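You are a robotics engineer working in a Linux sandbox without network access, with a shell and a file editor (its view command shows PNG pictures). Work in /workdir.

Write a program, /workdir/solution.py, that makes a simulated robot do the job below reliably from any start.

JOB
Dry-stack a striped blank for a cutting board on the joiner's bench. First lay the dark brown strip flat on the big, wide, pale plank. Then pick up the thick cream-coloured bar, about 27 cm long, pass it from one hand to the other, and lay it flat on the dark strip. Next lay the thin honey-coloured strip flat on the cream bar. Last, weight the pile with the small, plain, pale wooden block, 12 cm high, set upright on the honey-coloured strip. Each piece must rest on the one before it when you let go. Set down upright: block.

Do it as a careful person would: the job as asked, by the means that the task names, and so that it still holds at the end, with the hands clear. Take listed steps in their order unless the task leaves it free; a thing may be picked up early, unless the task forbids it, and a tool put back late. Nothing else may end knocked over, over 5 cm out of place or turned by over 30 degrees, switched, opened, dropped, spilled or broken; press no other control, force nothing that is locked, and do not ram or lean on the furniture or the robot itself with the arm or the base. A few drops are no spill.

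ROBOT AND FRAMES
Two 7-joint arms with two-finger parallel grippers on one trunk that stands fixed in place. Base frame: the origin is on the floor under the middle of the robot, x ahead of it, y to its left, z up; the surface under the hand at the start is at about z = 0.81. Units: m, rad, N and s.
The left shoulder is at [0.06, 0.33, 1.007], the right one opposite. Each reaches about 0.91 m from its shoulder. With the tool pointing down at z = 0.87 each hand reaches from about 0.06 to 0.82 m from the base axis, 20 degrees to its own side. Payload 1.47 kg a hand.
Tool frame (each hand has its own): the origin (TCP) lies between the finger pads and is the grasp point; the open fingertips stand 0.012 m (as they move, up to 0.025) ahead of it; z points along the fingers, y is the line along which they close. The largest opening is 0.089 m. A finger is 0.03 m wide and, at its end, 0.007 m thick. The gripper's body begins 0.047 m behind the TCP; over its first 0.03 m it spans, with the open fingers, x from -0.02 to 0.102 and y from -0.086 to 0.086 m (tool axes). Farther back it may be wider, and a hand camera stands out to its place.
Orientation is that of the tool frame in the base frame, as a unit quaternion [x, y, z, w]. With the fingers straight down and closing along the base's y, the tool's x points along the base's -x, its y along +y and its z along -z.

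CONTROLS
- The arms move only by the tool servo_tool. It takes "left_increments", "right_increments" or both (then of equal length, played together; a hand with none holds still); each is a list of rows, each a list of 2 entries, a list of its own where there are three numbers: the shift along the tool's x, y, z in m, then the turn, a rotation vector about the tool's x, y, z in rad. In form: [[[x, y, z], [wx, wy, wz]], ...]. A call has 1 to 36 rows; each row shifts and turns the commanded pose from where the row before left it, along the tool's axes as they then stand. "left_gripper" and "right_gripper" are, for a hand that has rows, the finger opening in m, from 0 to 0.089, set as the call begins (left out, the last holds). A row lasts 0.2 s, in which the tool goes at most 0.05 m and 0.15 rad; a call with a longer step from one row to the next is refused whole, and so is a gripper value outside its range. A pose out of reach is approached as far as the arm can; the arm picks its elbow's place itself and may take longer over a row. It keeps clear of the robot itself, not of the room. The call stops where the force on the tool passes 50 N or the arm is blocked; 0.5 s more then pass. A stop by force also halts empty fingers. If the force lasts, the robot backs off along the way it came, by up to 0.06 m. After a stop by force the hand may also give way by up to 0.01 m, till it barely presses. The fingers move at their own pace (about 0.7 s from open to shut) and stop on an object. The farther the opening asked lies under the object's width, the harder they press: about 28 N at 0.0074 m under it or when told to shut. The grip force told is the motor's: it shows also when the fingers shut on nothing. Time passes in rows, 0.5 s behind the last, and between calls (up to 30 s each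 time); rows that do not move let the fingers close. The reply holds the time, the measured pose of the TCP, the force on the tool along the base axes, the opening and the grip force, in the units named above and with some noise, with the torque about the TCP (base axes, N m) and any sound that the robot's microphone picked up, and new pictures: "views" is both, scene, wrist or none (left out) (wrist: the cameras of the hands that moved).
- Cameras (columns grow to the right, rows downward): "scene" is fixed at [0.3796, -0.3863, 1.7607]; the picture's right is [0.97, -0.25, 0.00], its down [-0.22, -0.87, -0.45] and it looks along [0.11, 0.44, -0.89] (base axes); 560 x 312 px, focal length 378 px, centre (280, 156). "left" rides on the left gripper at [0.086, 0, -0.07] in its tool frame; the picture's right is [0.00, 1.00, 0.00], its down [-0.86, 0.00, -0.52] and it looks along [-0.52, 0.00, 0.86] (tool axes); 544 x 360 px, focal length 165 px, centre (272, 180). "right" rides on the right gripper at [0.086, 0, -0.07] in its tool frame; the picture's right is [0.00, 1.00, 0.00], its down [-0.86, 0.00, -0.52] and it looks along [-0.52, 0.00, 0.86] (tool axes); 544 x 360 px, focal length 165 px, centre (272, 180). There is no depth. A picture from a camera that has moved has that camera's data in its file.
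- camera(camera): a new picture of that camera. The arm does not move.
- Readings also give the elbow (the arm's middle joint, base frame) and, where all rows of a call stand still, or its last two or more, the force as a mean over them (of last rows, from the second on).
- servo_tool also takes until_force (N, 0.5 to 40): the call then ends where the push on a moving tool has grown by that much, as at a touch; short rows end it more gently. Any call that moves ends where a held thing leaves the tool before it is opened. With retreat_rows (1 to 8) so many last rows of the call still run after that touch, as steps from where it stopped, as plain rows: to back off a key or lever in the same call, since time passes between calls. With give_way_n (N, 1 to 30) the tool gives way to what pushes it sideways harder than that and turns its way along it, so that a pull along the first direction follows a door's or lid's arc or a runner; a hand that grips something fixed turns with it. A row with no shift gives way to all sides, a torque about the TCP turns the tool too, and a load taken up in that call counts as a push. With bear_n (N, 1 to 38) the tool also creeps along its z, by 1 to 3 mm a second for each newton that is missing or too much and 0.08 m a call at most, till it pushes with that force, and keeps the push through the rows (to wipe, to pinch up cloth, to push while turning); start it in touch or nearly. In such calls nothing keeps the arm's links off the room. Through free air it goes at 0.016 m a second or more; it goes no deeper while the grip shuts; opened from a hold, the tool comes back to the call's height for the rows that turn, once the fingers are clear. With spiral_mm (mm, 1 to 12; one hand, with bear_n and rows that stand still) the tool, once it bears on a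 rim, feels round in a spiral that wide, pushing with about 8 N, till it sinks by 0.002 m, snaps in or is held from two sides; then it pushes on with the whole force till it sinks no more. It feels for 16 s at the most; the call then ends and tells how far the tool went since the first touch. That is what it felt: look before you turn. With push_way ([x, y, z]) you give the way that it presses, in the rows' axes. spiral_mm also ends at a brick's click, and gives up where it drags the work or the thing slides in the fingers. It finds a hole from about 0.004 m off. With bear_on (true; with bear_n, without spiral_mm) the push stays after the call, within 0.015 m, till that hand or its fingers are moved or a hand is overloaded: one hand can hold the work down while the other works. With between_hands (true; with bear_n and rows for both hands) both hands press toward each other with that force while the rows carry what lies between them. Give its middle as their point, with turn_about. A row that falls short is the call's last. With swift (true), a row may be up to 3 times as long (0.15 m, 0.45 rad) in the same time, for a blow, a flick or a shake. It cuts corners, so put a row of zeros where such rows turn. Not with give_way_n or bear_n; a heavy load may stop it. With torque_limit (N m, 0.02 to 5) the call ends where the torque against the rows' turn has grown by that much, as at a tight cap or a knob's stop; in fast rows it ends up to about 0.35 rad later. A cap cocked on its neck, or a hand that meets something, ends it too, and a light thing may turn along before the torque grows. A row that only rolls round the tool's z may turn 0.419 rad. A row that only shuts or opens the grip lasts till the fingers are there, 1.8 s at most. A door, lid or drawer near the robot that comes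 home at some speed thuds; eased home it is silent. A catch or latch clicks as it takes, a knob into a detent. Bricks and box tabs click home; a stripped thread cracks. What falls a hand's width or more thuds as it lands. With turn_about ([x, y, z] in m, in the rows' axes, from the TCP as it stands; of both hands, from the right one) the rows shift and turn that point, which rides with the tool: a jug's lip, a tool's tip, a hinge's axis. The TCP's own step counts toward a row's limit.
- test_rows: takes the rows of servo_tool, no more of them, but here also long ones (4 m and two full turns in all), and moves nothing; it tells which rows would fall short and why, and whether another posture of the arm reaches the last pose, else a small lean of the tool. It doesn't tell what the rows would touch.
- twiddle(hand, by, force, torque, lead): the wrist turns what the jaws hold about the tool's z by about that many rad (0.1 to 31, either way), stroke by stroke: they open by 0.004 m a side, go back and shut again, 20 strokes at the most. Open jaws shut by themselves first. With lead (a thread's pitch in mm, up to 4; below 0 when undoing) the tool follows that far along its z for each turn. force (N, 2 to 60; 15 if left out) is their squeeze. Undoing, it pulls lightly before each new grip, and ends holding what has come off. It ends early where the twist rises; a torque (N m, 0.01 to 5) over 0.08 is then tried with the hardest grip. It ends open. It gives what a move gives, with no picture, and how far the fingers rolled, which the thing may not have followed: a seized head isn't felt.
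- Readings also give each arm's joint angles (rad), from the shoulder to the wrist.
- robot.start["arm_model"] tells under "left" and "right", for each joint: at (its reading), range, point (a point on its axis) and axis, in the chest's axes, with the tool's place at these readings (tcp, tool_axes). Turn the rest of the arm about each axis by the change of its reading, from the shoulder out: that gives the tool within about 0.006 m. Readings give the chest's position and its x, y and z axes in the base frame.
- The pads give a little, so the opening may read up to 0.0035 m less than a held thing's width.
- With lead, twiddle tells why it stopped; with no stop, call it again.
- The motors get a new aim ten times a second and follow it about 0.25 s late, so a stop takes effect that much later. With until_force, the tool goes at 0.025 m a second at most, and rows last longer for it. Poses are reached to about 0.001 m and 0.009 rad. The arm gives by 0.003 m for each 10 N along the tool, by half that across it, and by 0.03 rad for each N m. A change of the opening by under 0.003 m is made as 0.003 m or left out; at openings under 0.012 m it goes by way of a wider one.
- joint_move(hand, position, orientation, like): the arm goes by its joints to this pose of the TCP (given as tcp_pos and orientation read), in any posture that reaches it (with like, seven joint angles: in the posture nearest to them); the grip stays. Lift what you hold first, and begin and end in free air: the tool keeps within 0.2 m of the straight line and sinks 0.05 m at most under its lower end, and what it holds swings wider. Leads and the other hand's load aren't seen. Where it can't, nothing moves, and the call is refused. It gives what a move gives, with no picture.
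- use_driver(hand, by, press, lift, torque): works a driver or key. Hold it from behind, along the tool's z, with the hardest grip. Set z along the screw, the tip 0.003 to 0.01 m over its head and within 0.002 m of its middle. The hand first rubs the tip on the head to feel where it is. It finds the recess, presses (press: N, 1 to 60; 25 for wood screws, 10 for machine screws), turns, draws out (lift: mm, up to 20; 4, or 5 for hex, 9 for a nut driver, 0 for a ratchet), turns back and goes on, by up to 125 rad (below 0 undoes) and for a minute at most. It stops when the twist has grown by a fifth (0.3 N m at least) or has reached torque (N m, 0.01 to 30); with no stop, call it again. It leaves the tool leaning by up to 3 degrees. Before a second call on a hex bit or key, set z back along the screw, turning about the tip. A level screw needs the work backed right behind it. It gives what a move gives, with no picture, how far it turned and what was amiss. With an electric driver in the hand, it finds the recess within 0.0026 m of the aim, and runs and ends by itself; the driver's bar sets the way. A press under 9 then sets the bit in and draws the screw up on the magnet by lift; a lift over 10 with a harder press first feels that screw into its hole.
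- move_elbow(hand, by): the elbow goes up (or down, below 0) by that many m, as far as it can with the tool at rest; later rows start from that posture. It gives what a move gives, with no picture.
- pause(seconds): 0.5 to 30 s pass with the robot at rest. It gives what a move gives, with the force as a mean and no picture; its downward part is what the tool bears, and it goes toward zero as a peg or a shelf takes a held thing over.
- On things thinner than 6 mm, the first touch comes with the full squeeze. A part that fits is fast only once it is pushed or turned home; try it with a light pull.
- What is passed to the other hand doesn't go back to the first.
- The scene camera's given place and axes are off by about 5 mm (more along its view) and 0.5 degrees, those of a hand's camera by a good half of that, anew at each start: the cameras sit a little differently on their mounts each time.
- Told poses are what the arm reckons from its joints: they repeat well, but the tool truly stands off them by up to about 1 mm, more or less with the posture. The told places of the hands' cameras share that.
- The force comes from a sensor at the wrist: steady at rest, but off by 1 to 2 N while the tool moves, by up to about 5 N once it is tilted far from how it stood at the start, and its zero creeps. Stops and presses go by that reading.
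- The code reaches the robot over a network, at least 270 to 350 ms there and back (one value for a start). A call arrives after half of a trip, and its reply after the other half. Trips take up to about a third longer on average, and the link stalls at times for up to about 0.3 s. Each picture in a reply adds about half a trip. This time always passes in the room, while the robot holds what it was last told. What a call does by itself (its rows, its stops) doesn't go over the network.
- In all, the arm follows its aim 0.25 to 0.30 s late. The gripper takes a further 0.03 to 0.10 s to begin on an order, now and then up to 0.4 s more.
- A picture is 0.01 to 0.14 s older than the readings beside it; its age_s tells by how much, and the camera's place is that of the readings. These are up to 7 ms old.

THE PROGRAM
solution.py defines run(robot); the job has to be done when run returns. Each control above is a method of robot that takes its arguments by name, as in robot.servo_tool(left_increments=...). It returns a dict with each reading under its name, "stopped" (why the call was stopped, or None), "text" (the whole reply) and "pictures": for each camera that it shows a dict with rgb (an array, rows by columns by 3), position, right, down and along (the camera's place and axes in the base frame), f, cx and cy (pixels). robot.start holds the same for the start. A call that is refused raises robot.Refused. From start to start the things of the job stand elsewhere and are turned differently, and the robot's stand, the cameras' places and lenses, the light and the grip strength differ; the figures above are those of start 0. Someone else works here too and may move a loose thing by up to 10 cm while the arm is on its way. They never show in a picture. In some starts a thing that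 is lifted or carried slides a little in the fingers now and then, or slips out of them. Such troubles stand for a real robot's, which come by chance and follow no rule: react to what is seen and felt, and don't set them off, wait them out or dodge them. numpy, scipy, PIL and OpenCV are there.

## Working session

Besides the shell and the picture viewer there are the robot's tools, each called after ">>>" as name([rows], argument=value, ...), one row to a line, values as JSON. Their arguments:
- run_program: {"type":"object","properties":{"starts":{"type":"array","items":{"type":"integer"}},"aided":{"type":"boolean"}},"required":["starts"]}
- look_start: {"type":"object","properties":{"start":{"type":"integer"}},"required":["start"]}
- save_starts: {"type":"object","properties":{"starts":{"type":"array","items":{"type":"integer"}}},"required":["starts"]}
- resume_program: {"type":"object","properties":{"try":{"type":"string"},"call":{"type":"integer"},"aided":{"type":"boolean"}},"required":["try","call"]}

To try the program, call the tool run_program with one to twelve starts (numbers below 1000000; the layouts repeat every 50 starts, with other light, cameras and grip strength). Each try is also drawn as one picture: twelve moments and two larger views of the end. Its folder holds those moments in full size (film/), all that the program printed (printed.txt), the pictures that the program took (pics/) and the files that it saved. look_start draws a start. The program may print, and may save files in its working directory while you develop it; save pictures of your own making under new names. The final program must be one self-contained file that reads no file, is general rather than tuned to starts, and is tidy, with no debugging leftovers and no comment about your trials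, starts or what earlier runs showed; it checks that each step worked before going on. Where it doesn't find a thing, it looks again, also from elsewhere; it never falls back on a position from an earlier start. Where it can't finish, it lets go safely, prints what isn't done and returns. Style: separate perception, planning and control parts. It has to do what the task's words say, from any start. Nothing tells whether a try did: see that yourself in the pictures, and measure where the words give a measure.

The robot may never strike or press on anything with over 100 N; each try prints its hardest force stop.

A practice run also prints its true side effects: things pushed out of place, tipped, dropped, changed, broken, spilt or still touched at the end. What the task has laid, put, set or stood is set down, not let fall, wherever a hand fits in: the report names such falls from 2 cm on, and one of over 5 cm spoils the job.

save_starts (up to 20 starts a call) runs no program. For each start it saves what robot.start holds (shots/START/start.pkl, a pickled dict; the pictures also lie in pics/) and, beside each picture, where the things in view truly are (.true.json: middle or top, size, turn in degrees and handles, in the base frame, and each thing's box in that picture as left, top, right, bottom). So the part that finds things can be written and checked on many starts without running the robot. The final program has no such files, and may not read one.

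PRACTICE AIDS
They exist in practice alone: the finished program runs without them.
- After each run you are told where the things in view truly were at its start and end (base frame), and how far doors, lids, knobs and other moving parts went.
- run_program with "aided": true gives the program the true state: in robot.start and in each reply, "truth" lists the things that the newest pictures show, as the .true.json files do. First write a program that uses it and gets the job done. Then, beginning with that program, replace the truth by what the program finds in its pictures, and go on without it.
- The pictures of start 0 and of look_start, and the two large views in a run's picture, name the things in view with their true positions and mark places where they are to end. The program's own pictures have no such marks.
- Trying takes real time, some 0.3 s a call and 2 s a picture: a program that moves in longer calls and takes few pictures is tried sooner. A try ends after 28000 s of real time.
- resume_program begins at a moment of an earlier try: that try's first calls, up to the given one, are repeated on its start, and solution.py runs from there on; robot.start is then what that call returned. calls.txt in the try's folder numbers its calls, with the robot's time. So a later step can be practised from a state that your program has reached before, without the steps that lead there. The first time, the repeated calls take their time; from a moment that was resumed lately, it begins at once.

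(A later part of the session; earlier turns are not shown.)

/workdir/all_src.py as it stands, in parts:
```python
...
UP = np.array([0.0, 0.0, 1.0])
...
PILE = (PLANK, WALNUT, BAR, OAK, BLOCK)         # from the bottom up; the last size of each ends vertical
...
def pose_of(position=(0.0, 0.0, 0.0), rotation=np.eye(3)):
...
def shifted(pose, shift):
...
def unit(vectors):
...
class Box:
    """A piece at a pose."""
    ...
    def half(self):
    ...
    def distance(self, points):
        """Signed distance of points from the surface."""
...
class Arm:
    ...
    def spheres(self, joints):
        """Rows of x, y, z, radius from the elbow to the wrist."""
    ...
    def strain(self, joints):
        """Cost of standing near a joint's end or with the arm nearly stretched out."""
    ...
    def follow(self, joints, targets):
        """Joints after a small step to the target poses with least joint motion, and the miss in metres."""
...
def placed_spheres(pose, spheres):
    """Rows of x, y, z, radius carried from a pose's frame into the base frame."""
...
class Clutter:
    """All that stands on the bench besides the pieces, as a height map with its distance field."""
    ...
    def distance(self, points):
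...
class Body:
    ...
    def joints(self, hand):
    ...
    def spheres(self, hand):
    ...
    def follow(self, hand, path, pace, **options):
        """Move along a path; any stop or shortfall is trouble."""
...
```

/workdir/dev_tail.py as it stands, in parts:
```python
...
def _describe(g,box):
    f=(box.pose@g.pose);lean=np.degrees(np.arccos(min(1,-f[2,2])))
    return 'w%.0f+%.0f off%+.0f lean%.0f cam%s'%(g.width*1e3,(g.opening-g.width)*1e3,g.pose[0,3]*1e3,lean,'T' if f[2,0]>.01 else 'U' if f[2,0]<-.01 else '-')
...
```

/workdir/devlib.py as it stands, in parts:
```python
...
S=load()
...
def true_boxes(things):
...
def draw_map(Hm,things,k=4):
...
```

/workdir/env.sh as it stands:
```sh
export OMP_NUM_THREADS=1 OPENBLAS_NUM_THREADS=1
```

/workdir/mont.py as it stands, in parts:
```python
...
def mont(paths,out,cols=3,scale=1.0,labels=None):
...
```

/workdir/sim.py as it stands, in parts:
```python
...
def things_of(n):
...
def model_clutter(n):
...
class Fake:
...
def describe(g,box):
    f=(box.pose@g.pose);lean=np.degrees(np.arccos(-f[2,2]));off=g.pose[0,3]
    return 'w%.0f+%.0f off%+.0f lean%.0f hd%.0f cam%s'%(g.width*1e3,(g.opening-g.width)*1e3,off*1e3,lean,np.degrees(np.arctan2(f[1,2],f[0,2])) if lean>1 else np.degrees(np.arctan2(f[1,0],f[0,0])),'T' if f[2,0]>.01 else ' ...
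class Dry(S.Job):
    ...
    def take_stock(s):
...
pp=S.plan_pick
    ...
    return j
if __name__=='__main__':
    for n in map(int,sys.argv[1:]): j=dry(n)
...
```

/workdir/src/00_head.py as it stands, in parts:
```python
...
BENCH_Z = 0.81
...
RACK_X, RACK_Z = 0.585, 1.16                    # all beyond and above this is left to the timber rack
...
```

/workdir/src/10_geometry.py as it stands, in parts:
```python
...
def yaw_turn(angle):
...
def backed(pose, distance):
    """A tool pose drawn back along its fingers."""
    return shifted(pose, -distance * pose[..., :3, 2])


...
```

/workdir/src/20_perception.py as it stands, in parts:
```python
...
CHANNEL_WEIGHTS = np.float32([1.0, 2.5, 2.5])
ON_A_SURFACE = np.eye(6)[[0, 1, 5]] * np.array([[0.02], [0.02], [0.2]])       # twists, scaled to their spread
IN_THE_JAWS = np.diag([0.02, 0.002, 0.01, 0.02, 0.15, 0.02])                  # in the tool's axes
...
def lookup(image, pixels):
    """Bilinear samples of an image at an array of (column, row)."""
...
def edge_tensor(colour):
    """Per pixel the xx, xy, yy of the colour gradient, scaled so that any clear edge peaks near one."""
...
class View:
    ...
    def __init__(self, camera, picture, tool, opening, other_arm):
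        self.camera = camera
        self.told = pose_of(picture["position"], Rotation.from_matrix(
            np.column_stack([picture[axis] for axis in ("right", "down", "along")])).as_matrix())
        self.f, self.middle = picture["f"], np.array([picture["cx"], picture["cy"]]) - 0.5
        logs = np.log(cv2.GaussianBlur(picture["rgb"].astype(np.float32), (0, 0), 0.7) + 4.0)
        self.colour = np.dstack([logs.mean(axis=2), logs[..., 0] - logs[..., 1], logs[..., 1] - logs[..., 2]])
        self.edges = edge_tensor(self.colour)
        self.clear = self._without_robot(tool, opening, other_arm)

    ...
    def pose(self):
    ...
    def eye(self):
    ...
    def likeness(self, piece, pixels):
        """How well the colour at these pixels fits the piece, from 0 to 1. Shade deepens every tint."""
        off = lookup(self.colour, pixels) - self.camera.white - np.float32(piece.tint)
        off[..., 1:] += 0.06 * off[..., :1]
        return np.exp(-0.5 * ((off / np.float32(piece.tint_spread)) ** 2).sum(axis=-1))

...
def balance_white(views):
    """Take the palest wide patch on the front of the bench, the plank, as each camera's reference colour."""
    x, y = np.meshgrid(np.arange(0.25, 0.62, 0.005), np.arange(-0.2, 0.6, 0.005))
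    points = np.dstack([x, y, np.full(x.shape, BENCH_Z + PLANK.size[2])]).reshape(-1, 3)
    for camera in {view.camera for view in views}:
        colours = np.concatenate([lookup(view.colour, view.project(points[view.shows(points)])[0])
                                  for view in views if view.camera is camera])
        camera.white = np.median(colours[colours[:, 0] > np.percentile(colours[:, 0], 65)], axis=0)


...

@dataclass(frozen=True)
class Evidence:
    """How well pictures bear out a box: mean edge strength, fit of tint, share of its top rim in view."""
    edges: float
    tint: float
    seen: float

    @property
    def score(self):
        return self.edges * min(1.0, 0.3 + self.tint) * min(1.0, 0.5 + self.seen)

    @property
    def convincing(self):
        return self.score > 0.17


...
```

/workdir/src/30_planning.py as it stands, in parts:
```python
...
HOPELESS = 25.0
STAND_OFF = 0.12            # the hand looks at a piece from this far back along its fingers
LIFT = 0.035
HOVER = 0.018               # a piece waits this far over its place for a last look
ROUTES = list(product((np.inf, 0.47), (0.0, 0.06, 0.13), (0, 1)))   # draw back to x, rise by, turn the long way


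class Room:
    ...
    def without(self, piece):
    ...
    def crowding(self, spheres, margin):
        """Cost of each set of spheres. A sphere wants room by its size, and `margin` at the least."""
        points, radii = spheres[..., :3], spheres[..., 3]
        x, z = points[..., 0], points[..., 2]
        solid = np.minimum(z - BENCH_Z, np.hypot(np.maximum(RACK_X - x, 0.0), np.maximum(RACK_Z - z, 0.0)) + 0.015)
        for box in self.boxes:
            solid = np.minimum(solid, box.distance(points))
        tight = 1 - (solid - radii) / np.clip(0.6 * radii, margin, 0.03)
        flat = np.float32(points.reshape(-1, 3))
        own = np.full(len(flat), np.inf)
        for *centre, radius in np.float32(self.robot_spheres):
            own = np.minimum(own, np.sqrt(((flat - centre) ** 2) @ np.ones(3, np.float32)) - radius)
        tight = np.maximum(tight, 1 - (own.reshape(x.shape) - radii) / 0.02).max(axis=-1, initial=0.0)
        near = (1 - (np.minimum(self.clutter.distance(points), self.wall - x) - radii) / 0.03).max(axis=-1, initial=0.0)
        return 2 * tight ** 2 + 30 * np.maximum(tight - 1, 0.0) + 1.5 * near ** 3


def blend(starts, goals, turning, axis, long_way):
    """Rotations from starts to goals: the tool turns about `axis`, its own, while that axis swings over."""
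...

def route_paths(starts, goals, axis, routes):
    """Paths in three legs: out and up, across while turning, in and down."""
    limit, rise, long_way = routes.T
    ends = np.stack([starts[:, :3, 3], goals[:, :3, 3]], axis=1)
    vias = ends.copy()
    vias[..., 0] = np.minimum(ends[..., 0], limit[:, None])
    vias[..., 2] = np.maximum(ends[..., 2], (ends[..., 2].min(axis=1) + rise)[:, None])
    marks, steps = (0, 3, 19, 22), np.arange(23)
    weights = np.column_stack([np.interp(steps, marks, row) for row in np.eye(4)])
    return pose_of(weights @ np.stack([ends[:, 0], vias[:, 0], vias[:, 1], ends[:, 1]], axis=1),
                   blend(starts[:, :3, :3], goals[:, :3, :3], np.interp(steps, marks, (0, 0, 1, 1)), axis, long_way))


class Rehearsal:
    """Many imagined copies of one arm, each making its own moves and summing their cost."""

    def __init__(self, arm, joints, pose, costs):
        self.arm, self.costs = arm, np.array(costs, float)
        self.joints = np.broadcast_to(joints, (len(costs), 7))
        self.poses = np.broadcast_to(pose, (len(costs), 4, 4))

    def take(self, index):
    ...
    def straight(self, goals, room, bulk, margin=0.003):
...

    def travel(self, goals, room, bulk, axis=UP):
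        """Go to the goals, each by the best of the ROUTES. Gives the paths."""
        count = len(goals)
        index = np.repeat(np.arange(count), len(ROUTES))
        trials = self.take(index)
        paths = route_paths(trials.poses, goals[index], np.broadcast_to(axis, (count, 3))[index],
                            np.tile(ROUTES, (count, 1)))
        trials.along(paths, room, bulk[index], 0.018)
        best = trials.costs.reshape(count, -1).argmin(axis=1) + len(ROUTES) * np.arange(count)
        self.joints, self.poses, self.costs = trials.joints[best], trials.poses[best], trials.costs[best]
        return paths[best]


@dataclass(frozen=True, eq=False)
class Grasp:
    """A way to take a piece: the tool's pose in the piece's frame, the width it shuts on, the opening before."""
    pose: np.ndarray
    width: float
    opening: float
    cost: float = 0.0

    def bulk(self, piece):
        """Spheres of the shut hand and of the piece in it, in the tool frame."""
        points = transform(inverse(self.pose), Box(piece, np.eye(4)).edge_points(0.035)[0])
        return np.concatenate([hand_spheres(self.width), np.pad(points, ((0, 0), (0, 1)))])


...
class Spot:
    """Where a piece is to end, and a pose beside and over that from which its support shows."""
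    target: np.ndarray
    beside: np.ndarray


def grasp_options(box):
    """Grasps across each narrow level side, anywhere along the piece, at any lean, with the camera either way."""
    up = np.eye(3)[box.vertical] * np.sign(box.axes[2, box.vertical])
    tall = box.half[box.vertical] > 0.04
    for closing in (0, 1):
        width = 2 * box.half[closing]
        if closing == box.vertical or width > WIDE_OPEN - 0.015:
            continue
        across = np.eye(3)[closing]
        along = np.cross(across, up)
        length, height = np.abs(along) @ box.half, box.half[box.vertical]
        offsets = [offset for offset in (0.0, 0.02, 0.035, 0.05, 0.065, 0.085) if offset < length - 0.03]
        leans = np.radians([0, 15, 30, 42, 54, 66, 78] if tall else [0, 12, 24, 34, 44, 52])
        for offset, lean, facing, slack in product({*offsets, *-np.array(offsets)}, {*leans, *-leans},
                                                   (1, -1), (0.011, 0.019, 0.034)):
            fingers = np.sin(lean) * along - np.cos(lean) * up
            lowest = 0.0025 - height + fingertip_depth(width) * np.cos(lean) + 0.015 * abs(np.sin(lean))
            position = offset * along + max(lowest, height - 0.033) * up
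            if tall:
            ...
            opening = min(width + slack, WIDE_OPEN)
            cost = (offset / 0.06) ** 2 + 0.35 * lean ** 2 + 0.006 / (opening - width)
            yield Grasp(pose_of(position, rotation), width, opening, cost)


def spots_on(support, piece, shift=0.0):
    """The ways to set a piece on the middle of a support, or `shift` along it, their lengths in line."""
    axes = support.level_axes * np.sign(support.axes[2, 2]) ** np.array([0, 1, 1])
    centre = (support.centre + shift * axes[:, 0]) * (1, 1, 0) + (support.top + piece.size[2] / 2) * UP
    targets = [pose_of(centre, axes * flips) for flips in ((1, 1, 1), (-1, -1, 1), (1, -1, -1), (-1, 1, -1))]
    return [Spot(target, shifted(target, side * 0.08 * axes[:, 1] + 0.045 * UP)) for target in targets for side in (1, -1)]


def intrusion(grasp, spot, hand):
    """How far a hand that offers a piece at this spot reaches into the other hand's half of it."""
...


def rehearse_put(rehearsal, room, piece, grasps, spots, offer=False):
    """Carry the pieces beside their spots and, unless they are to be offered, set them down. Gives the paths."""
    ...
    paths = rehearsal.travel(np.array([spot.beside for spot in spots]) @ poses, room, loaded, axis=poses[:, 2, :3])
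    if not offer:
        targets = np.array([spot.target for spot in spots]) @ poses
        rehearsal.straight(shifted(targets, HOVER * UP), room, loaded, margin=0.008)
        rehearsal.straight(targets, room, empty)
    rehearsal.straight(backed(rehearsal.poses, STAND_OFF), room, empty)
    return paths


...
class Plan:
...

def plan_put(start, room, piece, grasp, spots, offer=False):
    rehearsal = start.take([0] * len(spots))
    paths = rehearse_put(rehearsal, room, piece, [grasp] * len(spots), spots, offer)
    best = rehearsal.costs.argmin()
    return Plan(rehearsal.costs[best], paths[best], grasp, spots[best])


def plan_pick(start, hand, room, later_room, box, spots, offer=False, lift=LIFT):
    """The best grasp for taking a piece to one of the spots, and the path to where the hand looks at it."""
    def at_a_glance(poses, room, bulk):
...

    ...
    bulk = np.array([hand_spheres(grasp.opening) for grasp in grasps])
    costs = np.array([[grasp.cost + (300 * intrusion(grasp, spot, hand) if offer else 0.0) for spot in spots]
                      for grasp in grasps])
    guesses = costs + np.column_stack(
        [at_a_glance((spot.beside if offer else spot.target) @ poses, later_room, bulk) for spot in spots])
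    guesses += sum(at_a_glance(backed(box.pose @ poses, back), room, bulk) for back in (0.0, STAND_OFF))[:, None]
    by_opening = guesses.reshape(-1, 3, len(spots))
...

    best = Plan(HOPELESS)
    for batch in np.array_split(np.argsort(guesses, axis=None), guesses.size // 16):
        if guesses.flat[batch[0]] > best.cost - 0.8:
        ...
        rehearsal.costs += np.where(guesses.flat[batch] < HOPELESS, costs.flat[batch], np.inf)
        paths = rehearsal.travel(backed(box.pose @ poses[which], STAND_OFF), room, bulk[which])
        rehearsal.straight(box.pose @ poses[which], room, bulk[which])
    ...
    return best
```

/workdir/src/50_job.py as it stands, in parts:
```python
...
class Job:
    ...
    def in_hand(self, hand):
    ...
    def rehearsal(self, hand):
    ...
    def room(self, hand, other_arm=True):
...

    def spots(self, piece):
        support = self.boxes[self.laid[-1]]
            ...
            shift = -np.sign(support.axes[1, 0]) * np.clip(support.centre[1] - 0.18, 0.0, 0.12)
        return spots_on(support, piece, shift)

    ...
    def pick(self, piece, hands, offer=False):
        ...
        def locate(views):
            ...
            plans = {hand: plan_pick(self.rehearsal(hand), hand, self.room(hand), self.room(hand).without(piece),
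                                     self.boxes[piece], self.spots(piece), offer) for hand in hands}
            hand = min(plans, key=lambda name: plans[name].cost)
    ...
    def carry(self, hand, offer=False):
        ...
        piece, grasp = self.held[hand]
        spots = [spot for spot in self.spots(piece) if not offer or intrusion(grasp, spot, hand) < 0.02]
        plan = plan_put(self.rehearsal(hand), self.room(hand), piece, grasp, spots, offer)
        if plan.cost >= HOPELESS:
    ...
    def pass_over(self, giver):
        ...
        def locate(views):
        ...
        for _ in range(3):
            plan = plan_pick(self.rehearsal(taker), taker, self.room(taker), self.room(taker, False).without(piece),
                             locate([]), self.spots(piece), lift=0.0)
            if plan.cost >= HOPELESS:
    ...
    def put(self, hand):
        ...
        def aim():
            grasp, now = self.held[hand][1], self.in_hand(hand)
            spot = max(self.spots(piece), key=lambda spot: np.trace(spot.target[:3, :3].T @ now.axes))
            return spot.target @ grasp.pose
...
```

```bash
cd /workdir && . ./env.sh && python3 - <<'E'
import re
s=open('src/30_planning.py').read()
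s=s.replace('''def spots_on(support, piece, shift=0.0):
    """The ways to set a piece on the middle of a support, or `shift` along it, their lengths in line."""
    axes = support.level_axes * np.sign(support.axes[2, 2]) ** np.array([0, 1, 1])
    centre = (support.centre + shift * axes[:, 0]) * (1, 1, 0) + (support.top + piece.size[2] / 2) * UP
    targets = [pose_of(centre, axes * flips) for flips in ((1, 1, 1), (-1, -1, 1), (1, -1, -1), (-1, 1, -1))]
    return [Spot(target, shifted(target, side * 0.08 * axes[:, 1] + 0.045 * UP)) for target in targets for side in (1, -1)]
''','''def spots_on(support, box, shift=0.0):
    """The ways to set a piece on the middle of a support, or `shift` along it, their lengths in line."""
    axes = support.level_axes
    centre = (support.centre + shift * axes[:, 0]) * (1, 1, 0) + (support.top + box.half[2]) * UP
    targets = [pose_of(centre, axes * flips) for flips in ((1, 1, 1), (-1, -1, 1), (1, -1, -1), (-1, 1, -1))]
    return [Spot(target, shifted(target, side * 0.08 * axes[:, 1] + 0.045 * UP))
            for target in targets if target[:3, 2] @ box.axes[:, 2] > -0.5 for side in (1, -1)]
''')
s=s.replace('''    rehearsal = start.take([0] * len(spots))
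    paths = rehearse_put(''','''    rehearsal = start.take([0] * len(spots))
    rehearsal.costs += [300 * intrusion(grasp, spot, hand) if offer else 0.0 for spot in spots]
    paths = rehearse_put(''')
s=s.replace("def plan_put(start, room,","def plan_put(start, hand, room,")
s=s.replace('''            cost = (offset / 0.06) ** 2 + 0.35 * lean ** 2 + 0.006 / (opening - width)
''','''            gaze = np.arccos(-up @ rotation @ CAMERA_GAZE)
            cost = (offset / 0.06) ** 2 + 0.35 * lean ** 2 + 0.006 / (opening - width) + 2 * max(gaze - 0.85, 0.0) ** 2
''')
s=s.replace("LIFT = 0.035\n","LIFT = 0.035\nCAMERA_GAZE = unit(np.array([-0.52, 0.0, 0.86]))\n")
open('src/30_planning.py','w').write(s)
s=open('src/50_job.py').read()
s=s.replace("def spots(self, piece):","def spots(self, box):").replace("spots_on(support, piece, shift)","spots_on(support, box, shift)")
s=s.replace("self.boxes[piece], self.spots(piece), offer)","self.boxes[piece], self.spots(self.boxes[piece]), offer)")
s=s.replace('''        spots = [spot for spot in self.spots(piece) if not offer or intrusion(grasp, spot, hand) < 0.02]
        plan = plan_put(self.rehearsal(hand), self.room(hand), piece, grasp, spots, offer)''','''        plan = plan_put(self.rehearsal(hand), hand, self.room(hand), piece, grasp, self.spots(self.in_hand(hand)), offer)''')
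s=s.replace('''            plan = plan_pick(self.rehearsal(taker), taker, self.room(taker), self.room(taker, False).without(piece),
                             locate([]), self.spots(piece), lift=0.0)''','''            box = locate([])
            plan = plan_pick(self.rehearsal(taker), taker, self.room(taker), self.room(taker, False).without(piece),
                             box, self.spots(box), lift=0.0)''')
s=s.replace("max(self.spots(piece), key","max(self.spots(now), key")
open('src/50_job.py','w').write(s)
s=open('sim.py').read()
s=s.replace("np.arccos(-f[2,2])","np.arccos(min(1,-f[2,2]))")
open('sim.py','w').write(s)
E
cat > dry.sh <<'E'
. ./env.sh; n=$#; h=$(( (n+1)/2 )); A=$(echo "$@" | cut -d' ' -f1-$h); B=$(echo "$@" | cut -d' ' -f$((h+1))-)
python3 sim.py $A > s1.txt 2>&1 &  python3 sim.py $B > s2.txt 2>&1; wait; cat s1.txt s2.txt
E
bash dry.sh $(seq 0 39) | awk -F'|' '/Setback|missing|Error/{print;next}{split($1,a," ");o=a[1];for(i=1;i<=NF;i++){split($i,b," ");k=(i==1)?2:0;c=b[k+2];o=o" | "((c>2.5)?$i:b[k+1]" "c)};print o}'
```

```text
0 | r 1.0 | r 1.7 | l 1.2 | r 1.9 | l 1.8
1 | r 1.1 | r 1.8 | l 1.2 | l 2.6 w50+34 off-35 lean52 hd-89 camT | l 13.0 w40+34 off+12 lean66 hd-65 camU
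2 | r 1.0 | r 2.2 | l 1.2 | l 6.6 w50+19 off+35 lean44 hd-90 camT | r 1.4
3 | r 1.4 | r 1.6 | l 1.2 | l 1.6 | l 1.6
4 | r 1.4 | r 2.1 | l 1.1 | l 2.4 | l 6.0 w40+19 off-11 lean42 hd-55 camT
5 | r 1.1 | l 1.9 | r 1.4 | r 3.9 w50+11 off-35 lean52 hd90 camT | l 2.0
6 | r 1.1 | r 1.6 | l 1.3 | l 1.8 | l 1.3
7 | r 1.1 | r 2.0 | l 1.3 | l 16.8 w50+19 off-85 lean44 hd-58 camT | l 1.2
8 | r 1.4 | r 2.5 | l 1.3 | r 1.5 | r 4.0 w40+34 off-12 lean66 hd76 camT
9 | r 1.1 | l 2.0 | r 1.4 | r 1.5 | l 1.4
10 | r 1.1 | l 2.1 | r 1.4 | r 1.4 | l 20.1 w40+34 off-12 lean66 hd-89 camT
11 | r 1.1 | r 1.8 | l 1.2 | l 17.9 w50+34 off-85 lean44 hd-90 camT | r 11.5 w40+34 off+13 lean54 hd82 camU
12 | r 1.1 | r 1.8 | l 1.2 | l 6.8 w50+11 off+50 lean44 hd-90 camT | l 1.2
13 | r 1.1 | l 2.0 | r 1.4 | r 1.3 | r 1.7
14 | r 1.2 | r 2.4 | l 1.2 | r 10.2 w50+11 off-20 lean44 hd90 camT | r 3.8 w40+34 off-12 lean66 hd100 camT
15 | r 1.1 | r 1.7 | l 1.2 | l 5.7 w50+11 off+50 lean52 hd-90 camT | l 1.3
16 | r 1.0 | r 1.8 | l 1.2 | l 2.0 | l 1.3
17 | r 1.0 | r 2.0 | l 1.2 | l 3.6 w50+34 off+20 lean44 hd-90 camT | l 1.1
18 | r 1.1 | r 1.9 | l 1.2 | l 1.4 | l 4.6 w40+19 off-11 lean42 hd-57 camT
19 | r 1.1 | r 1.8 | l 1.2 | l 7.9 w50+11 off+65 lean44 hd-90 camT | l 1.2
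    Setback: there is no clear way to take the honey strip.
20 | r 1.0 | r 1.8 | l 1.2 | l 25.0 None
21 | r 1.2 | r 2.2 | l 1.3 | l 1.9 | l 1.9
22 | r 1.0 | r 2.1 | l 1.3 | r 1.5 | l 22.8 w40+34 off+13 lean54 hd-62 camT
23 | r 1.1 | r 1.9 | l 1.2 | r 1.5 | r 2.1
24 | r 1.0 | r 1.9 | l 1.3 | r 1.6 | l 1.5
    Setback: there is no clear way to take the block.
25 | r 1.0 | l 2.3 | r 1.4 | l 6.5 w50+19 off-85 lean52 hd-92 camT | l 25.0 None
    Setback: there is no clear way to take the block.
26 | r 1.1 | r 1.8 | l 1.2 | l 3.9 w50+34 off+85 lean52 hd-1 camT | l 25.0 None
27 | r 1.2 | r 2.2 | l 1.4 | r 1.4 | l 0.9
28 | r 1.1 | l 2.2 | r 1.4 | r 1.2 | r 1.8
29 | r 1.1 | r 2.0 | l 1.3 | l 1.6 | l 1.3
    Setback: the right hand has no clear way out.
    Setback while letting go: the right hand has no clear way out.
30 | r 1.1 | r 1.9 | l 1.2 | l 2.1 | r 6.0 w40+19 off-13 lean54 hd1 camT
31 | r 1.0 | r 1.8 | l 1.3 | r 14.7 w50+34 off+20 lean44 hd90 camT | r 6.8 w40+34 off+9 lean78 hd64 camT
32 | r 1.1 | l 2.0 | r 1.4 | l 2.2 | r 1.5
33 | r 1.0 | r 2.0 | l 1.2 | l 2.1 | l 1.9
34 | r 1.1 | r 3.1 w60+19 off-65 lean12 hd0 camU | l 1.2 | r 7.1 w50+11 off+35 lean44 hd90 camT | l 1.4
35 | r 1.1 | r 1.8 | l 1.2 | l 7.6 w50+34 off-20 lean52 hd-90 camT | r 4.1 w40+34 off+12 lean66 hd80 camU
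36 | r 1.0 | r 1.8 | l 1.2 | l 2.1 | l 1.4
37 | r 1.0 | l 2.0 | r 1.4 | r 3.9 w50+34 off-85 lean52 hd90 camT | l 1.6
    Setback: there is no clear way to take the honey strip.
38 | r 1.0 | r 2.5 | l 1.3 | l 25.0 None
39 | r 1.1 | r 1.8 | l 1.2 | l 3.3 w50+11 off+20 lean52 hd-90 camT | l 12.8 w40+34 off-12 lean66 hd-73 camT
```

```bash
cd /workdir && . ./env.sh && cat > why.py <<'E'
from sim import *
from mont import mont
np.set_printoptions(precision=2,suppress=True,linewidth=200)
def clear(room,sp):
    p,r=sp[...,:3],sp[...,3];x,z=p[...,0],p[...,2]
    D={'bench':z-.81,'rack':np.hypot(np.maximum(S.RACK_X-x,0),np.maximum(S.RACK_Z-z,0)),'clut':room.clutter.distance(p),'wall':room.wall-x}
    for b in room.boxes: D[b.piece.name[:5]]=b.distance(p)
    D['own']=(np.linalg.norm(p[...,None,:]-room.robot_spheres[:,:3],axis=-1)-room.robot_spheres[:,3]).min(-1)
    o=[]
    for k,d in D.items():
        d=d-r;lim=np.where(r<.006,.001,.008) if k not in('clut','wall') else .008
        if (d<lim).any(): i=np.unravel_index(np.argmin(np.where(d<lim,d,9)),d.shape);o.append('%s %.0f(s%d)'%(k,d[i]*1e3,i[-1]))
    return ' '.join(o)
oa=S.Rehearsal.along;REC=[]
def along(s,paths,room,bulk,margin):
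    j0,c0=s.joints,s.costs.copy();oa(s,paths,room,bulk,margin)
    if REC is not None and WATCH:
        k=np.argmin(s.costs);q=j0[k][None];J=[]
        for P in paths[k,1:]: q,e=s.arm.follow(q,P[None]);J.append(q[0])
        J=np.array(J);sp=np.concatenate([S.placed_spheres(paths[k,1:],bulk[k][None]),s.arm.spheres(J)],1)
        REC.append(sp);print('     leg %.1f strain %.1f'%(s.costs[k]-c0[k],s.arm.strain(J).max()),clear(room,sp))
WATCH=False
S.Rehearsal.along=along
def picture(j,sp):
    k=5;im=draw_map(j.clutter.heights,[],k)[::-1,::-1].copy();im//=2
    f=lambda p:np.int32((p-S.Clutter.CORNER)[...,[1,0]]/.01*k)
    for b in j.boxes.values(): cv2.polylines(im,[cv2.convexHull(f(b.corners))],True,(255,255,255),1)
    for s in sp if sp is not None else []:
        if s[2]-s[3]<.97: cv2.circle(im,tuple(f(s[:3]).tolist()),int(s[3]/.01*k),(0,255,0),1)
    return np.ascontiguousarray(im[::-1,::-1][:330,150:640])
if __name__=='__main__':
  T=[]
  for a in sys.argv[1:]:
    n=int(a[:-1]);piece={'o':S.OAK,'b':S.BLOCK}[a[-1]]
    f=Fake(n);j=f.job=Dry(f);j.tb=true_boxes(things_of(n).values());j.H=model_clutter(n);j.take_stock()
    for p in S.PILE[1:S.PILE.index(piece)]: j.boxes[p]=S.Box(p,j.spots(j.boxes[p])[0].target);j.laid.append(p)
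    S.HOPELESS=60;box=j.boxes[piece];sp=None;bc=99
    for h in S.HANDS:
        WATCH=False;room=j.room(h);p=pp(j.rehearsal(h),h,room,room.without(piece),box,j.spots(box));print(a,h,'%.1f'%p.cost,p.grasp and describe(p.grasp,box)+' own %.1f'%p.grasp.cost)
        if p.grasp:
            og=S.grasp_options;S.grasp_options=lambda b:[p.grasp]*3;WATCH=True;REC.clear()
            try: pp(j.rehearsal(h),h,room,room.without(piece),box,[p.spot])
            finally: S.grasp_options=og
            if p.cost<bc: bc=p.cost;sp=REC[1][-1]
    T.append(picture(j,sp))
  mont(T,'v/a.png',3,1,labels=sys.argv[1:])
E
sed -i 's/guesses.size \/\/ 16)/guesses.size \/\/ 16 + 1)/' src/30_planning.py
python3 why.py 7o 11o 14o 20o 31o 38o 19o 35o 12o 2>&1 | grep -v "leg 0.[0-4] strain 0.0 *$"
```

```text
7o left 31.7 w50+34 off-35 lean44 hd-58 camT own 0.7
     leg 1.3 strain 0.0 rack 3(s34)
     leg 1.7 strain 0.7 
     leg 1.2 strain 0.7 
     leg 26.6 strain 0.6 rack -9(s34) block -16(s53)
7o right 60.0 None
11o left 18.1 w50+34 off-85 lean44 hd-90 camT own 2.4
     leg 14.1 strain 0.0 rack -29(s44)
     leg 0.9 strain 0.0 rack -8(s44)
11o right 16.8 w50+11 off+50 lean52 hd90 camT own 1.5
     leg 6.2 strain 0.0 clut -22(s31)
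     leg 5.7 strain 0.0 clut -19(s43)
     leg 2.8 strain 0.0 clut -9(s43)
     leg 0.4 strain 0.1 rack 5(s88)
     leg 0.5 strain 0.0 
14o left 38.8 w50+11 off+35 lean44 hd-90 camT own 1.1
     leg 1.8 strain 0.0 rack -11(s44)
     leg 2.4 strain 1.3 block 4(s31)
     leg 1.6 strain 1.4 
     leg 31.6 strain 1.4 rack -5(s34) block -19(s50)
14o right 8.1 w50+11 off+50 lean44 hd90 camT own 1.4
     leg 1.2 strain 0.0 rack -3(s44)
     leg 2.7 strain 0.0 clut -9(s43)
     leg 1.5 strain 0.0 clut -1(s19)
     leg 0.5 strain 0.0 
     leg 0.3 strain 0.2 
     leg 0.3 strain 0.3 
     leg 0.5 strain 0.0 
20o left 25.8 w50+34 off+35 lean52 hd-87 camT own 0.8
     leg 6.2 strain 0.0 clut -22(s31)
     leg 11.4 strain 0.0 clut -32(s32)
     leg 3.5 strain 0.0 clut -12(s43)
     leg 3.7 strain 0.0 block -1(s52)
20o right 34.4 w50+34 off-35 lean52 hd93 camT own 0.8
     leg 0.6 strain 0.0 
     leg 2.8 strain 0.7 clut -5(s22)
     leg 2.1 strain 0.7 clut -0(s31)
     leg 27.9 strain 0.7 block -17(s51)
     leg 0.5 strain 0.0 
31o left 25.2 w50+34 off-20 lean44 hd-90 camT own 0.5
     leg 6.1 strain 0.0 rack -20(s44)
     leg 2.0 strain 1.6 
     leg 1.7 strain 1.7 
     leg 14.2 strain 1.7 rack -18(s88) clut -35(s55)
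     leg 0.5 strain 0.0 rack 1(s34)
31o right 30.3 w50+34 off+20 lean52 hd90 camT own 0.6
     leg 4.9 strain 0.0 clut -18(s31)
     leg 11.6 strain 0.0 clut -32(s31)
     leg 6.7 strain 0.0 clut -22(s31)
     leg 4.1 strain 0.1 clut -15(s54)
     leg 1.1 strain 1.0 
     leg 1.1 strain 1.1 
     leg 0.3 strain 0.2 
     leg 0.5 strain 0.0 
38o left 60.0 None
38o right 57.2 w50+11 off+0 lean44 hd92 camT own 0.8
     leg 37.0 strain 0.7 rack -50(s34) clut -1(s24)
     leg 6.5 strain 0.0 clut -21(s19)
     leg 6.6 strain 0.0 clut -21(s19)
     leg 2.4 strain 0.2 clut -5(s49)
     leg 1.5 strain 1.5 
     leg 1.7 strain 1.6 
     leg 0.8 strain 0.6 rack 6(s34)
     leg 0.5 strain 0.0 
19o left 8.2 w50+11 off+65 lean44 hd-90 camT own 1.9
     leg 2.7 strain 0.0 rack -16(s44)
     leg 1.4 strain 0.0 rack 5(s44) clut -1(s24)
     leg 1.5 strain 0.0 clut -1(s24)
19o right 7.6 w50+11 off+35 lean44 hd90 camT own 1.1
     leg 1.2 strain 0.0 rack -0(s34)
     leg 2.7 strain 0.0 clut -9(s43)
     leg 1.5 strain 0.0 clut -1(s19)
     leg 0.2 strain 0.1 
     leg 0.3 strain 0.3 
     leg 0.5 strain 0.0 
35o left 6.7 w50+34 off-50 lean44 hd-90 camT own 1.1
     leg 1.0 strain 0.0 rack -0(s34)
     leg 2.5 strain 1.4 block 5(s27)
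     leg 1.4 strain 1.3 
     leg 0.5 strain 0.0 
35o right 7.5 w50+11 off+50 lean44 hd90 camT own 1.4
     leg 1.4 strain 0.0 rack -9(s44)
     leg 1.7 strain 0.0 clut -1(s19)
     leg 1.5 strain 0.0 clut -1(s19)
     leg 0.5 strain 0.0 
     leg 0.4 strain 0.3 
     leg 0.5 strain 0.5 
     leg 0.5 strain 0.0 
12o left 6.9 w50+11 off+50 lean44 hd-90 camT own 1.4
     leg 1.0 strain 0.0 rack -0(s34)
     leg 2.4 strain 0.3 clut 7(s24) block 2(s43)
     leg 1.5 strain 0.3 clut 7(s24)
12o right 3.1 w50+34 off-65 lean52 hd90 camT own 1.6
     leg 0.6 strain 0.0 rack 6(s44)
```

View /workdir/v/a.png

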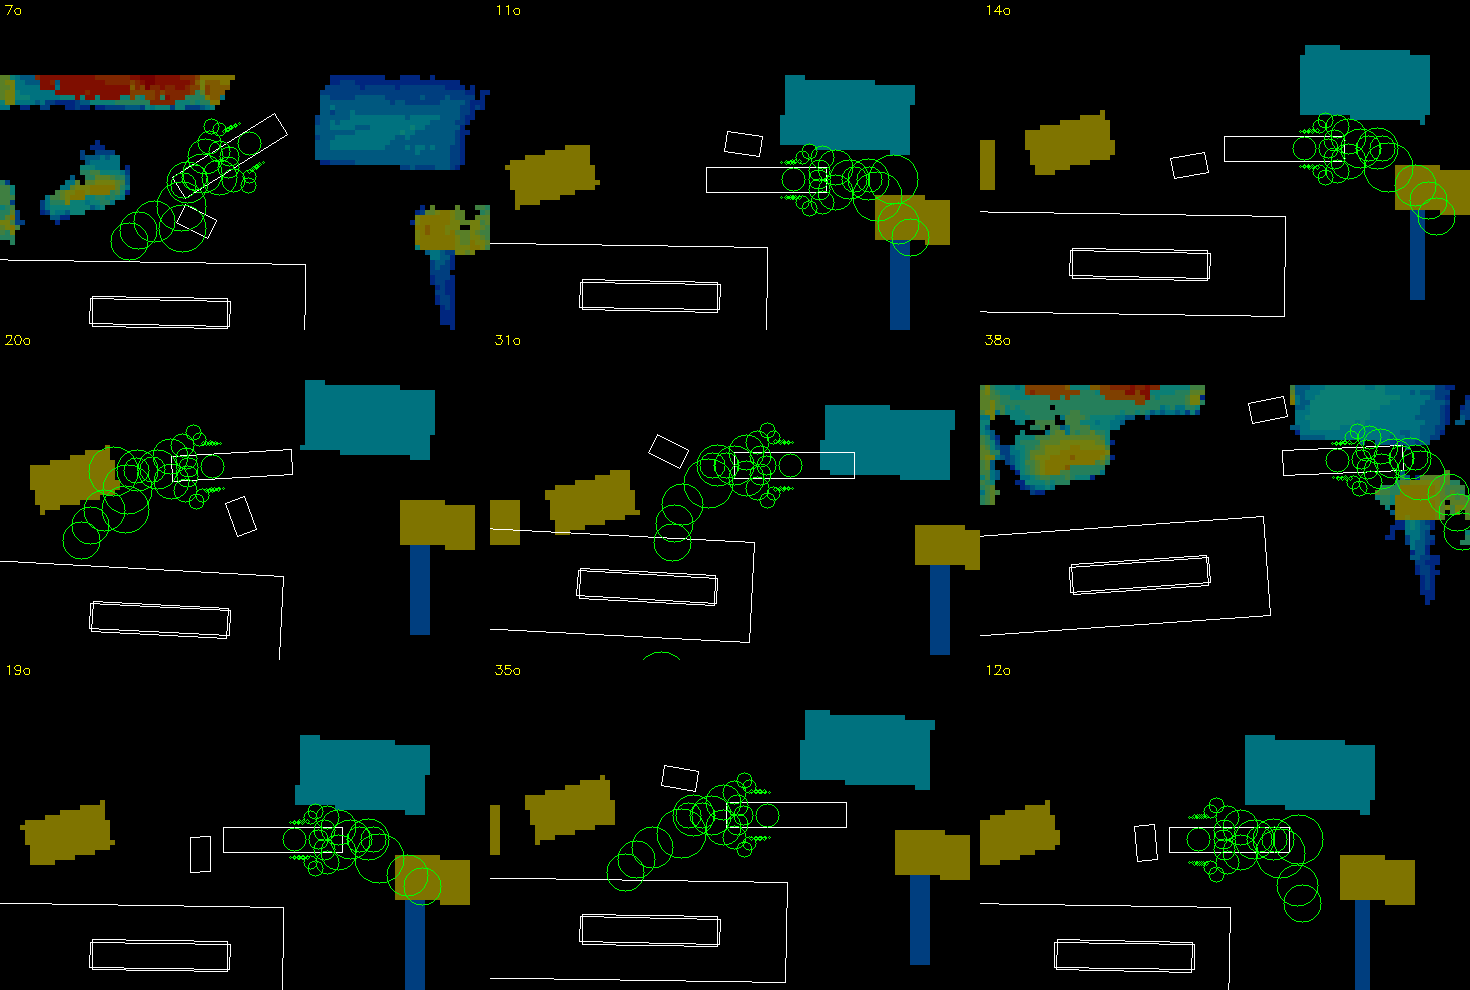

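```bash
cd /workdir && . ./env.sh && python3 - <<'E'
s=open('src/30_planning.py').read()
def rep(a,b,cnt=1):
    global s
    assert a in s,a
    s=s.replace(a,b)
rep('''STAND_OFF = 0.12            # the hand looks at a piece from this far back along its fingers
LIFT = 0.035
''','''LIFT = 0.026
''')
rep('''ROUTES = list(product((np.inf, 0.47), (0.0, 0.06, 0.13), (0, 1)))   # draw back to x, rise by, turn the long way
''','''
# A route: draw back to this x, rise by this much, step aside by this much, and whether to turn the long way round.
ROUTES = np.array(list(product((np.inf, 0.47), (0.0, 0.06, 0.13), (0.0,), (0, 1))))
DETOURS = np.array(list(product((0.54, 0.44), (0.0, 0.03, 0.08), (-0.2, -0.12, -0.05, 0.05, 0.12, 0.2), (0, 1))))
''')
rep('''        solid = np.minimum(z - BENCH_Z, np.hypot(np.maximum(RACK_X - x, 0.0), np.maximum(RACK_Z - z, 0.0)) + 0.015)
''','''        solid = z - BENCH_Z
''')
rep('''        flat = np.float32(''','''        rack = np.hypot(np.maximum(RACK_X - x, 0.0), np.maximum(RACK_Z - z, 0.0))
        tight = np.maximum(tight, 1 - (rack - radii) / 0.015)
        flat = np.float32(''')
old=s[s.index('def route_paths('):s.index('class Rehearsal:')]
rep(old,'''def route_paths(starts, goals, axis, routes):
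    """Paths that rise and step aside at the far end, draw back from it, and cross over while turning."""
    limit, rise, aside, long_way = routes.T
    ends = np.stack([starts[:, :3, 3], goals[:, :3, 3]], axis=1)
    raised = ends.copy()
    raised[..., 2] = np.maximum(ends[..., 2], (ends[..., 2].min(axis=1) + rise)[:, None])
    raised[np.arange(len(ends)), ends[..., 0].argmax(axis=1), 1] += aside
    drawn = raised.copy()
    drawn[..., 0] = np.minimum(raised[..., 0], limit[:, None])
    corners = np.stack([ends[:, 0], raised[:, 0], drawn[:, 0], drawn[:, 1], raised[:, 1], ends[:, 1]], axis=1)
    marks, steps = (0, 3, 7, 21, 25, 28), np.arange(29)
    weights = np.column_stack([np.interp(steps, marks, row) for row in np.eye(len(marks))])
    turning = np.interp(steps, marks[2:4], (0, 1))
    return pose_of(weights @ corners, blend(starts[:, :3, :3], goals[:, :3, :3], turning, axis, long_way))


''')
old=s[s.index('    def travel(self'):s.index('@dataclass(frozen=True, eq=False)\nclass Grasp')]
rep(old,'''    def travel(self, goals, room, bulk, axis=UP):
        """Go to the goals, each by its best route; the likeliest copies try detours too. Gives the paths."""
        before, axes = self.take(slice(None)), np.broadcast_to(axis, (len(goals), 3))
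        self.joints, self.poses, self.costs = np.array(self.joints), goals, np.full(len(goals), np.inf)
        paths, chosen = np.zeros((len(goals), 29, 4, 4)), np.arange(len(goals))
        for routes in (ROUTES, DETOURS):
            index = np.repeat(chosen, len(routes))
            trials = before.take(index)
            tried = route_paths(trials.poses, goals[index], axes[index], np.tile(routes, (len(chosen), 1)))
            trials.along(tried, room, bulk[index], 0.018)
            best = trials.costs.reshape(len(chosen), -1).argmin(axis=1) + len(routes) * np.arange(len(chosen))
            best = best[trials.costs[best] <= self.costs[chosen]]
            self.joints[index[best]], self.costs[index[best]], paths[index[best]] = (
                trials.joints[best], trials.costs[best], tried[best])
            chosen = np.argsort(before.costs)[:4]
            chosen = chosen[(before.costs[chosen] < self.costs.min() - 2.0)]
            if not len(chosen):
                break
        return paths


''')
rep('''    """A way to take a piece: the tool's pose in the piece's frame, the width it shuts on, the opening before."""
    pose: np.ndarray
    width: float
    opening: float
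    cost: float = 0.0
''','''    """A way to take a piece."""
    pose: np.ndarray            # of the tool, in the piece's frame
    width: float
    opening: float              # of the fingers as they come
    stand_off: float            # the hand comes and goes by a point this far back along its fingers
    cost: float
''')
rep('''        for offset, lean, facing, slack in product({*offsets, *-np.array(offsets)}, {*leans, *-leans},
                                                   (1, -1), (0.011, 0.019, 0.034)):''','''        for offset, lean, facing, stand_off, slack in product(
                {*offsets, *-np.array(offsets)}, {*leans, *-leans}, (1, -1), (0.12, 0.06), (0.011, 0.019, 0.034)):''')
rep('''            yield Grasp(pose_of(position, rotation), width, opening, cost)''','''            yield Grasp(pose_of(position, rotation), width, opening, stand_off, cost + 0.05 / stand_off - 0.4)''')
rep('''    target: np.ndarray
    beside: np.ndarray
''','''    target: np.ndarray
    beside: np.ndarray
    cost: float
''')
old=s[s.index('def spots_on('):s.index('def intrusion(')]
rep(old,'''def spots_on(support, box, shift=0.0):
    """The ways to set a piece on the middle of a support, or `shift` along it. Only the block may stand across."""
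    axes = support.level_axes
    centre = (support.centre + shift * axes[:, 0]) * (1, 1, 0) + (support.top + box.half[2]) * UP
    spots = []
    for quarters, end_up, side in product(range(0, 4, 1 if box.piece is BLOCK else 2), (1, -1), (1, -1)):
        target = pose_of(centre, yaw_turn(quarters * np.pi / 2) @ axes * (1, end_up, end_up))
        if target[:3, 2] @ box.axes[:, 2] > -0.5:
            spots.append(Spot(target, shifted(target, side * 0.08 * axes[:, 1] + 0.045 * UP), 0.6 * (quarters % 2)))
    return spots


''')
rep('''    if not offer:
        targets''','''    if not offer:
        targets''')
rep("rehearsal.straight(backed(rehearsal.poses, STAND_OFF), room, empty)","rehearsal.straight(backed(rehearsal.poses, [[grasp.stand_off] for grasp in grasps]), room, empty)")
rep('''    rehearsal.costs += [300 * intrusion(grasp, spot, hand) if offer else 0.0 for spot in spots]''','''    rehearsal.costs += [spot.cost + (300 * intrusion(grasp, spot, hand) if offer else 0.0) for spot in spots]''')
rep('''[[grasp.cost + (300 * intrusion(grasp, spot, hand) if offer else 0.0) for spot in spots]
                      for grasp in grasps])''','''[[grasp.cost + spot.cost + (300 * intrusion(grasp, spot, hand) if offer else 0.0)
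                       for spot in spots] for grasp in grasps])
    stand_offs = backed(box.pose @ poses, [[grasp.stand_off] for grasp in grasps])''')
rep('''    guesses += sum(at_a_glance(backed(box.pose @ poses, back), room, bulk) for back in (0.0, STAND_OFF))[:, None]''','''    guesses += (at_a_glance(box.pose @ poses, room, bulk) + at_a_glance(stand_offs, room, bulk))[:, None]''')
rep("rehearsal.travel(backed(box.pose @ poses[which], STAND_OFF), room","rehearsal.travel(stand_offs[which], room")
open('src/30_planning.py','w').write(s)
s=open('src/10_geometry.py').read()
rep("return shifted(pose, -distance * pose[..., :3, 2])","return shifted(pose, -np.asarray(distance) * pose[..., :3, 2])")
open('src/10_geometry.py','w').write(s)

s=open('src/00_head.py').read()
old=s[s.index('@dataclass(frozen=True)\nclass Piece'):s.index('PILE = ')]
rep(old,'''@dataclass(frozen=True)
class Piece:
    """A wooden cuboid. `tint` is its colour against the plank's: log brightness, redness, saturation."""
    name: str
    size: tuple
    tint: tuple
    tint_spread: tuple


PLANK = Piece("plank", (0.66, 0.20, 0.020), (0.0, 0.0, 0.0), (0.45, 0.04, 0.03))
WALNUT = Piece("dark strip", (0.28, 0.05, 0.014), (-0.75, 0.149, 0.015), (0.45, 0.05, 0.06))
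BAR = Piece("cream bar", (0.27, 0.06, 0.022), (0.0, 0.0, 0.0), (0.55, 0.04, 0.03))
OAK = Piece("honey strip", (0.24, 0.05, 0.014), (-0.37, -0.06, 0.127), (0.55, 0.05, 0.04))
BLOCK = Piece("block", (0.07, 0.04, 0.120), (-0.20, 0.052, 0.025), (0.90, 0.05, 0.04))
''')
open('src/00_head.py','w').write(s)
s=open('src/20_perception.py').read()
rep('''ON_A_SURFACE =''','''TINT_AXES = np.float32([[1, 0, 0], [0, 1, -1], [0.09, 0.5, 0.5]])              # shade deepens every colour a little
ON_A_SURFACE =''')
rep('''        self.edges = edge_tensor(self.colour)
''','''        self.tints = cv2.GaussianBlur(self.colour @ TINT_AXES.T, (0, 0), 1.0)
        self.edges = edge_tensor(self.colour)
''')
rep('''from 0 to 1. Shade deepens every tint."""
        off = lookup(self.colour, pixels) - self.camera.white - np.float32(piece.tint)
        off[..., 1:] += 0.06 * off[..., :1]
''','''from 0 to 1."""
        off = lookup(self.tints, pixels) - self.camera.white - np.float32(piece.tint)
''')
rep("colours = np.concatenate([lookup(view.colour, view","colours = np.concatenate([lookup(view.tints, view")
open('src/20_perception.py','w').write(s)
E
cat > dry40.sh <<'E'
bash dry.sh "$@" | awk -F'|' '/Setback|missing|Error/{print;next}{split($1,a," ");o=a[1]" "a[2];for(i=1;i<=NF;i++){split($i,b," ");k=(i==1)?2:0;c=b[k+2];o=o" | "((c>2.5)?$i:b[k+1]" "c)};print o}'
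E
grep -n STAND_OFF src/*
```

```text
src/50_job.py:141:        expected = self.body.pose(hand) @ inverse(backed(grasp.pose, STAND_OFF))
src/50_job.py:146:                    self.body.go(hand, backed(expected @ grasp.pose, STAND_OFF), CLOSE_PACE)
src/50_job.py:164:        self.body.go(hand, backed(self.body.pose(hand), STAND_OFF), CLOSE_PACE)
```

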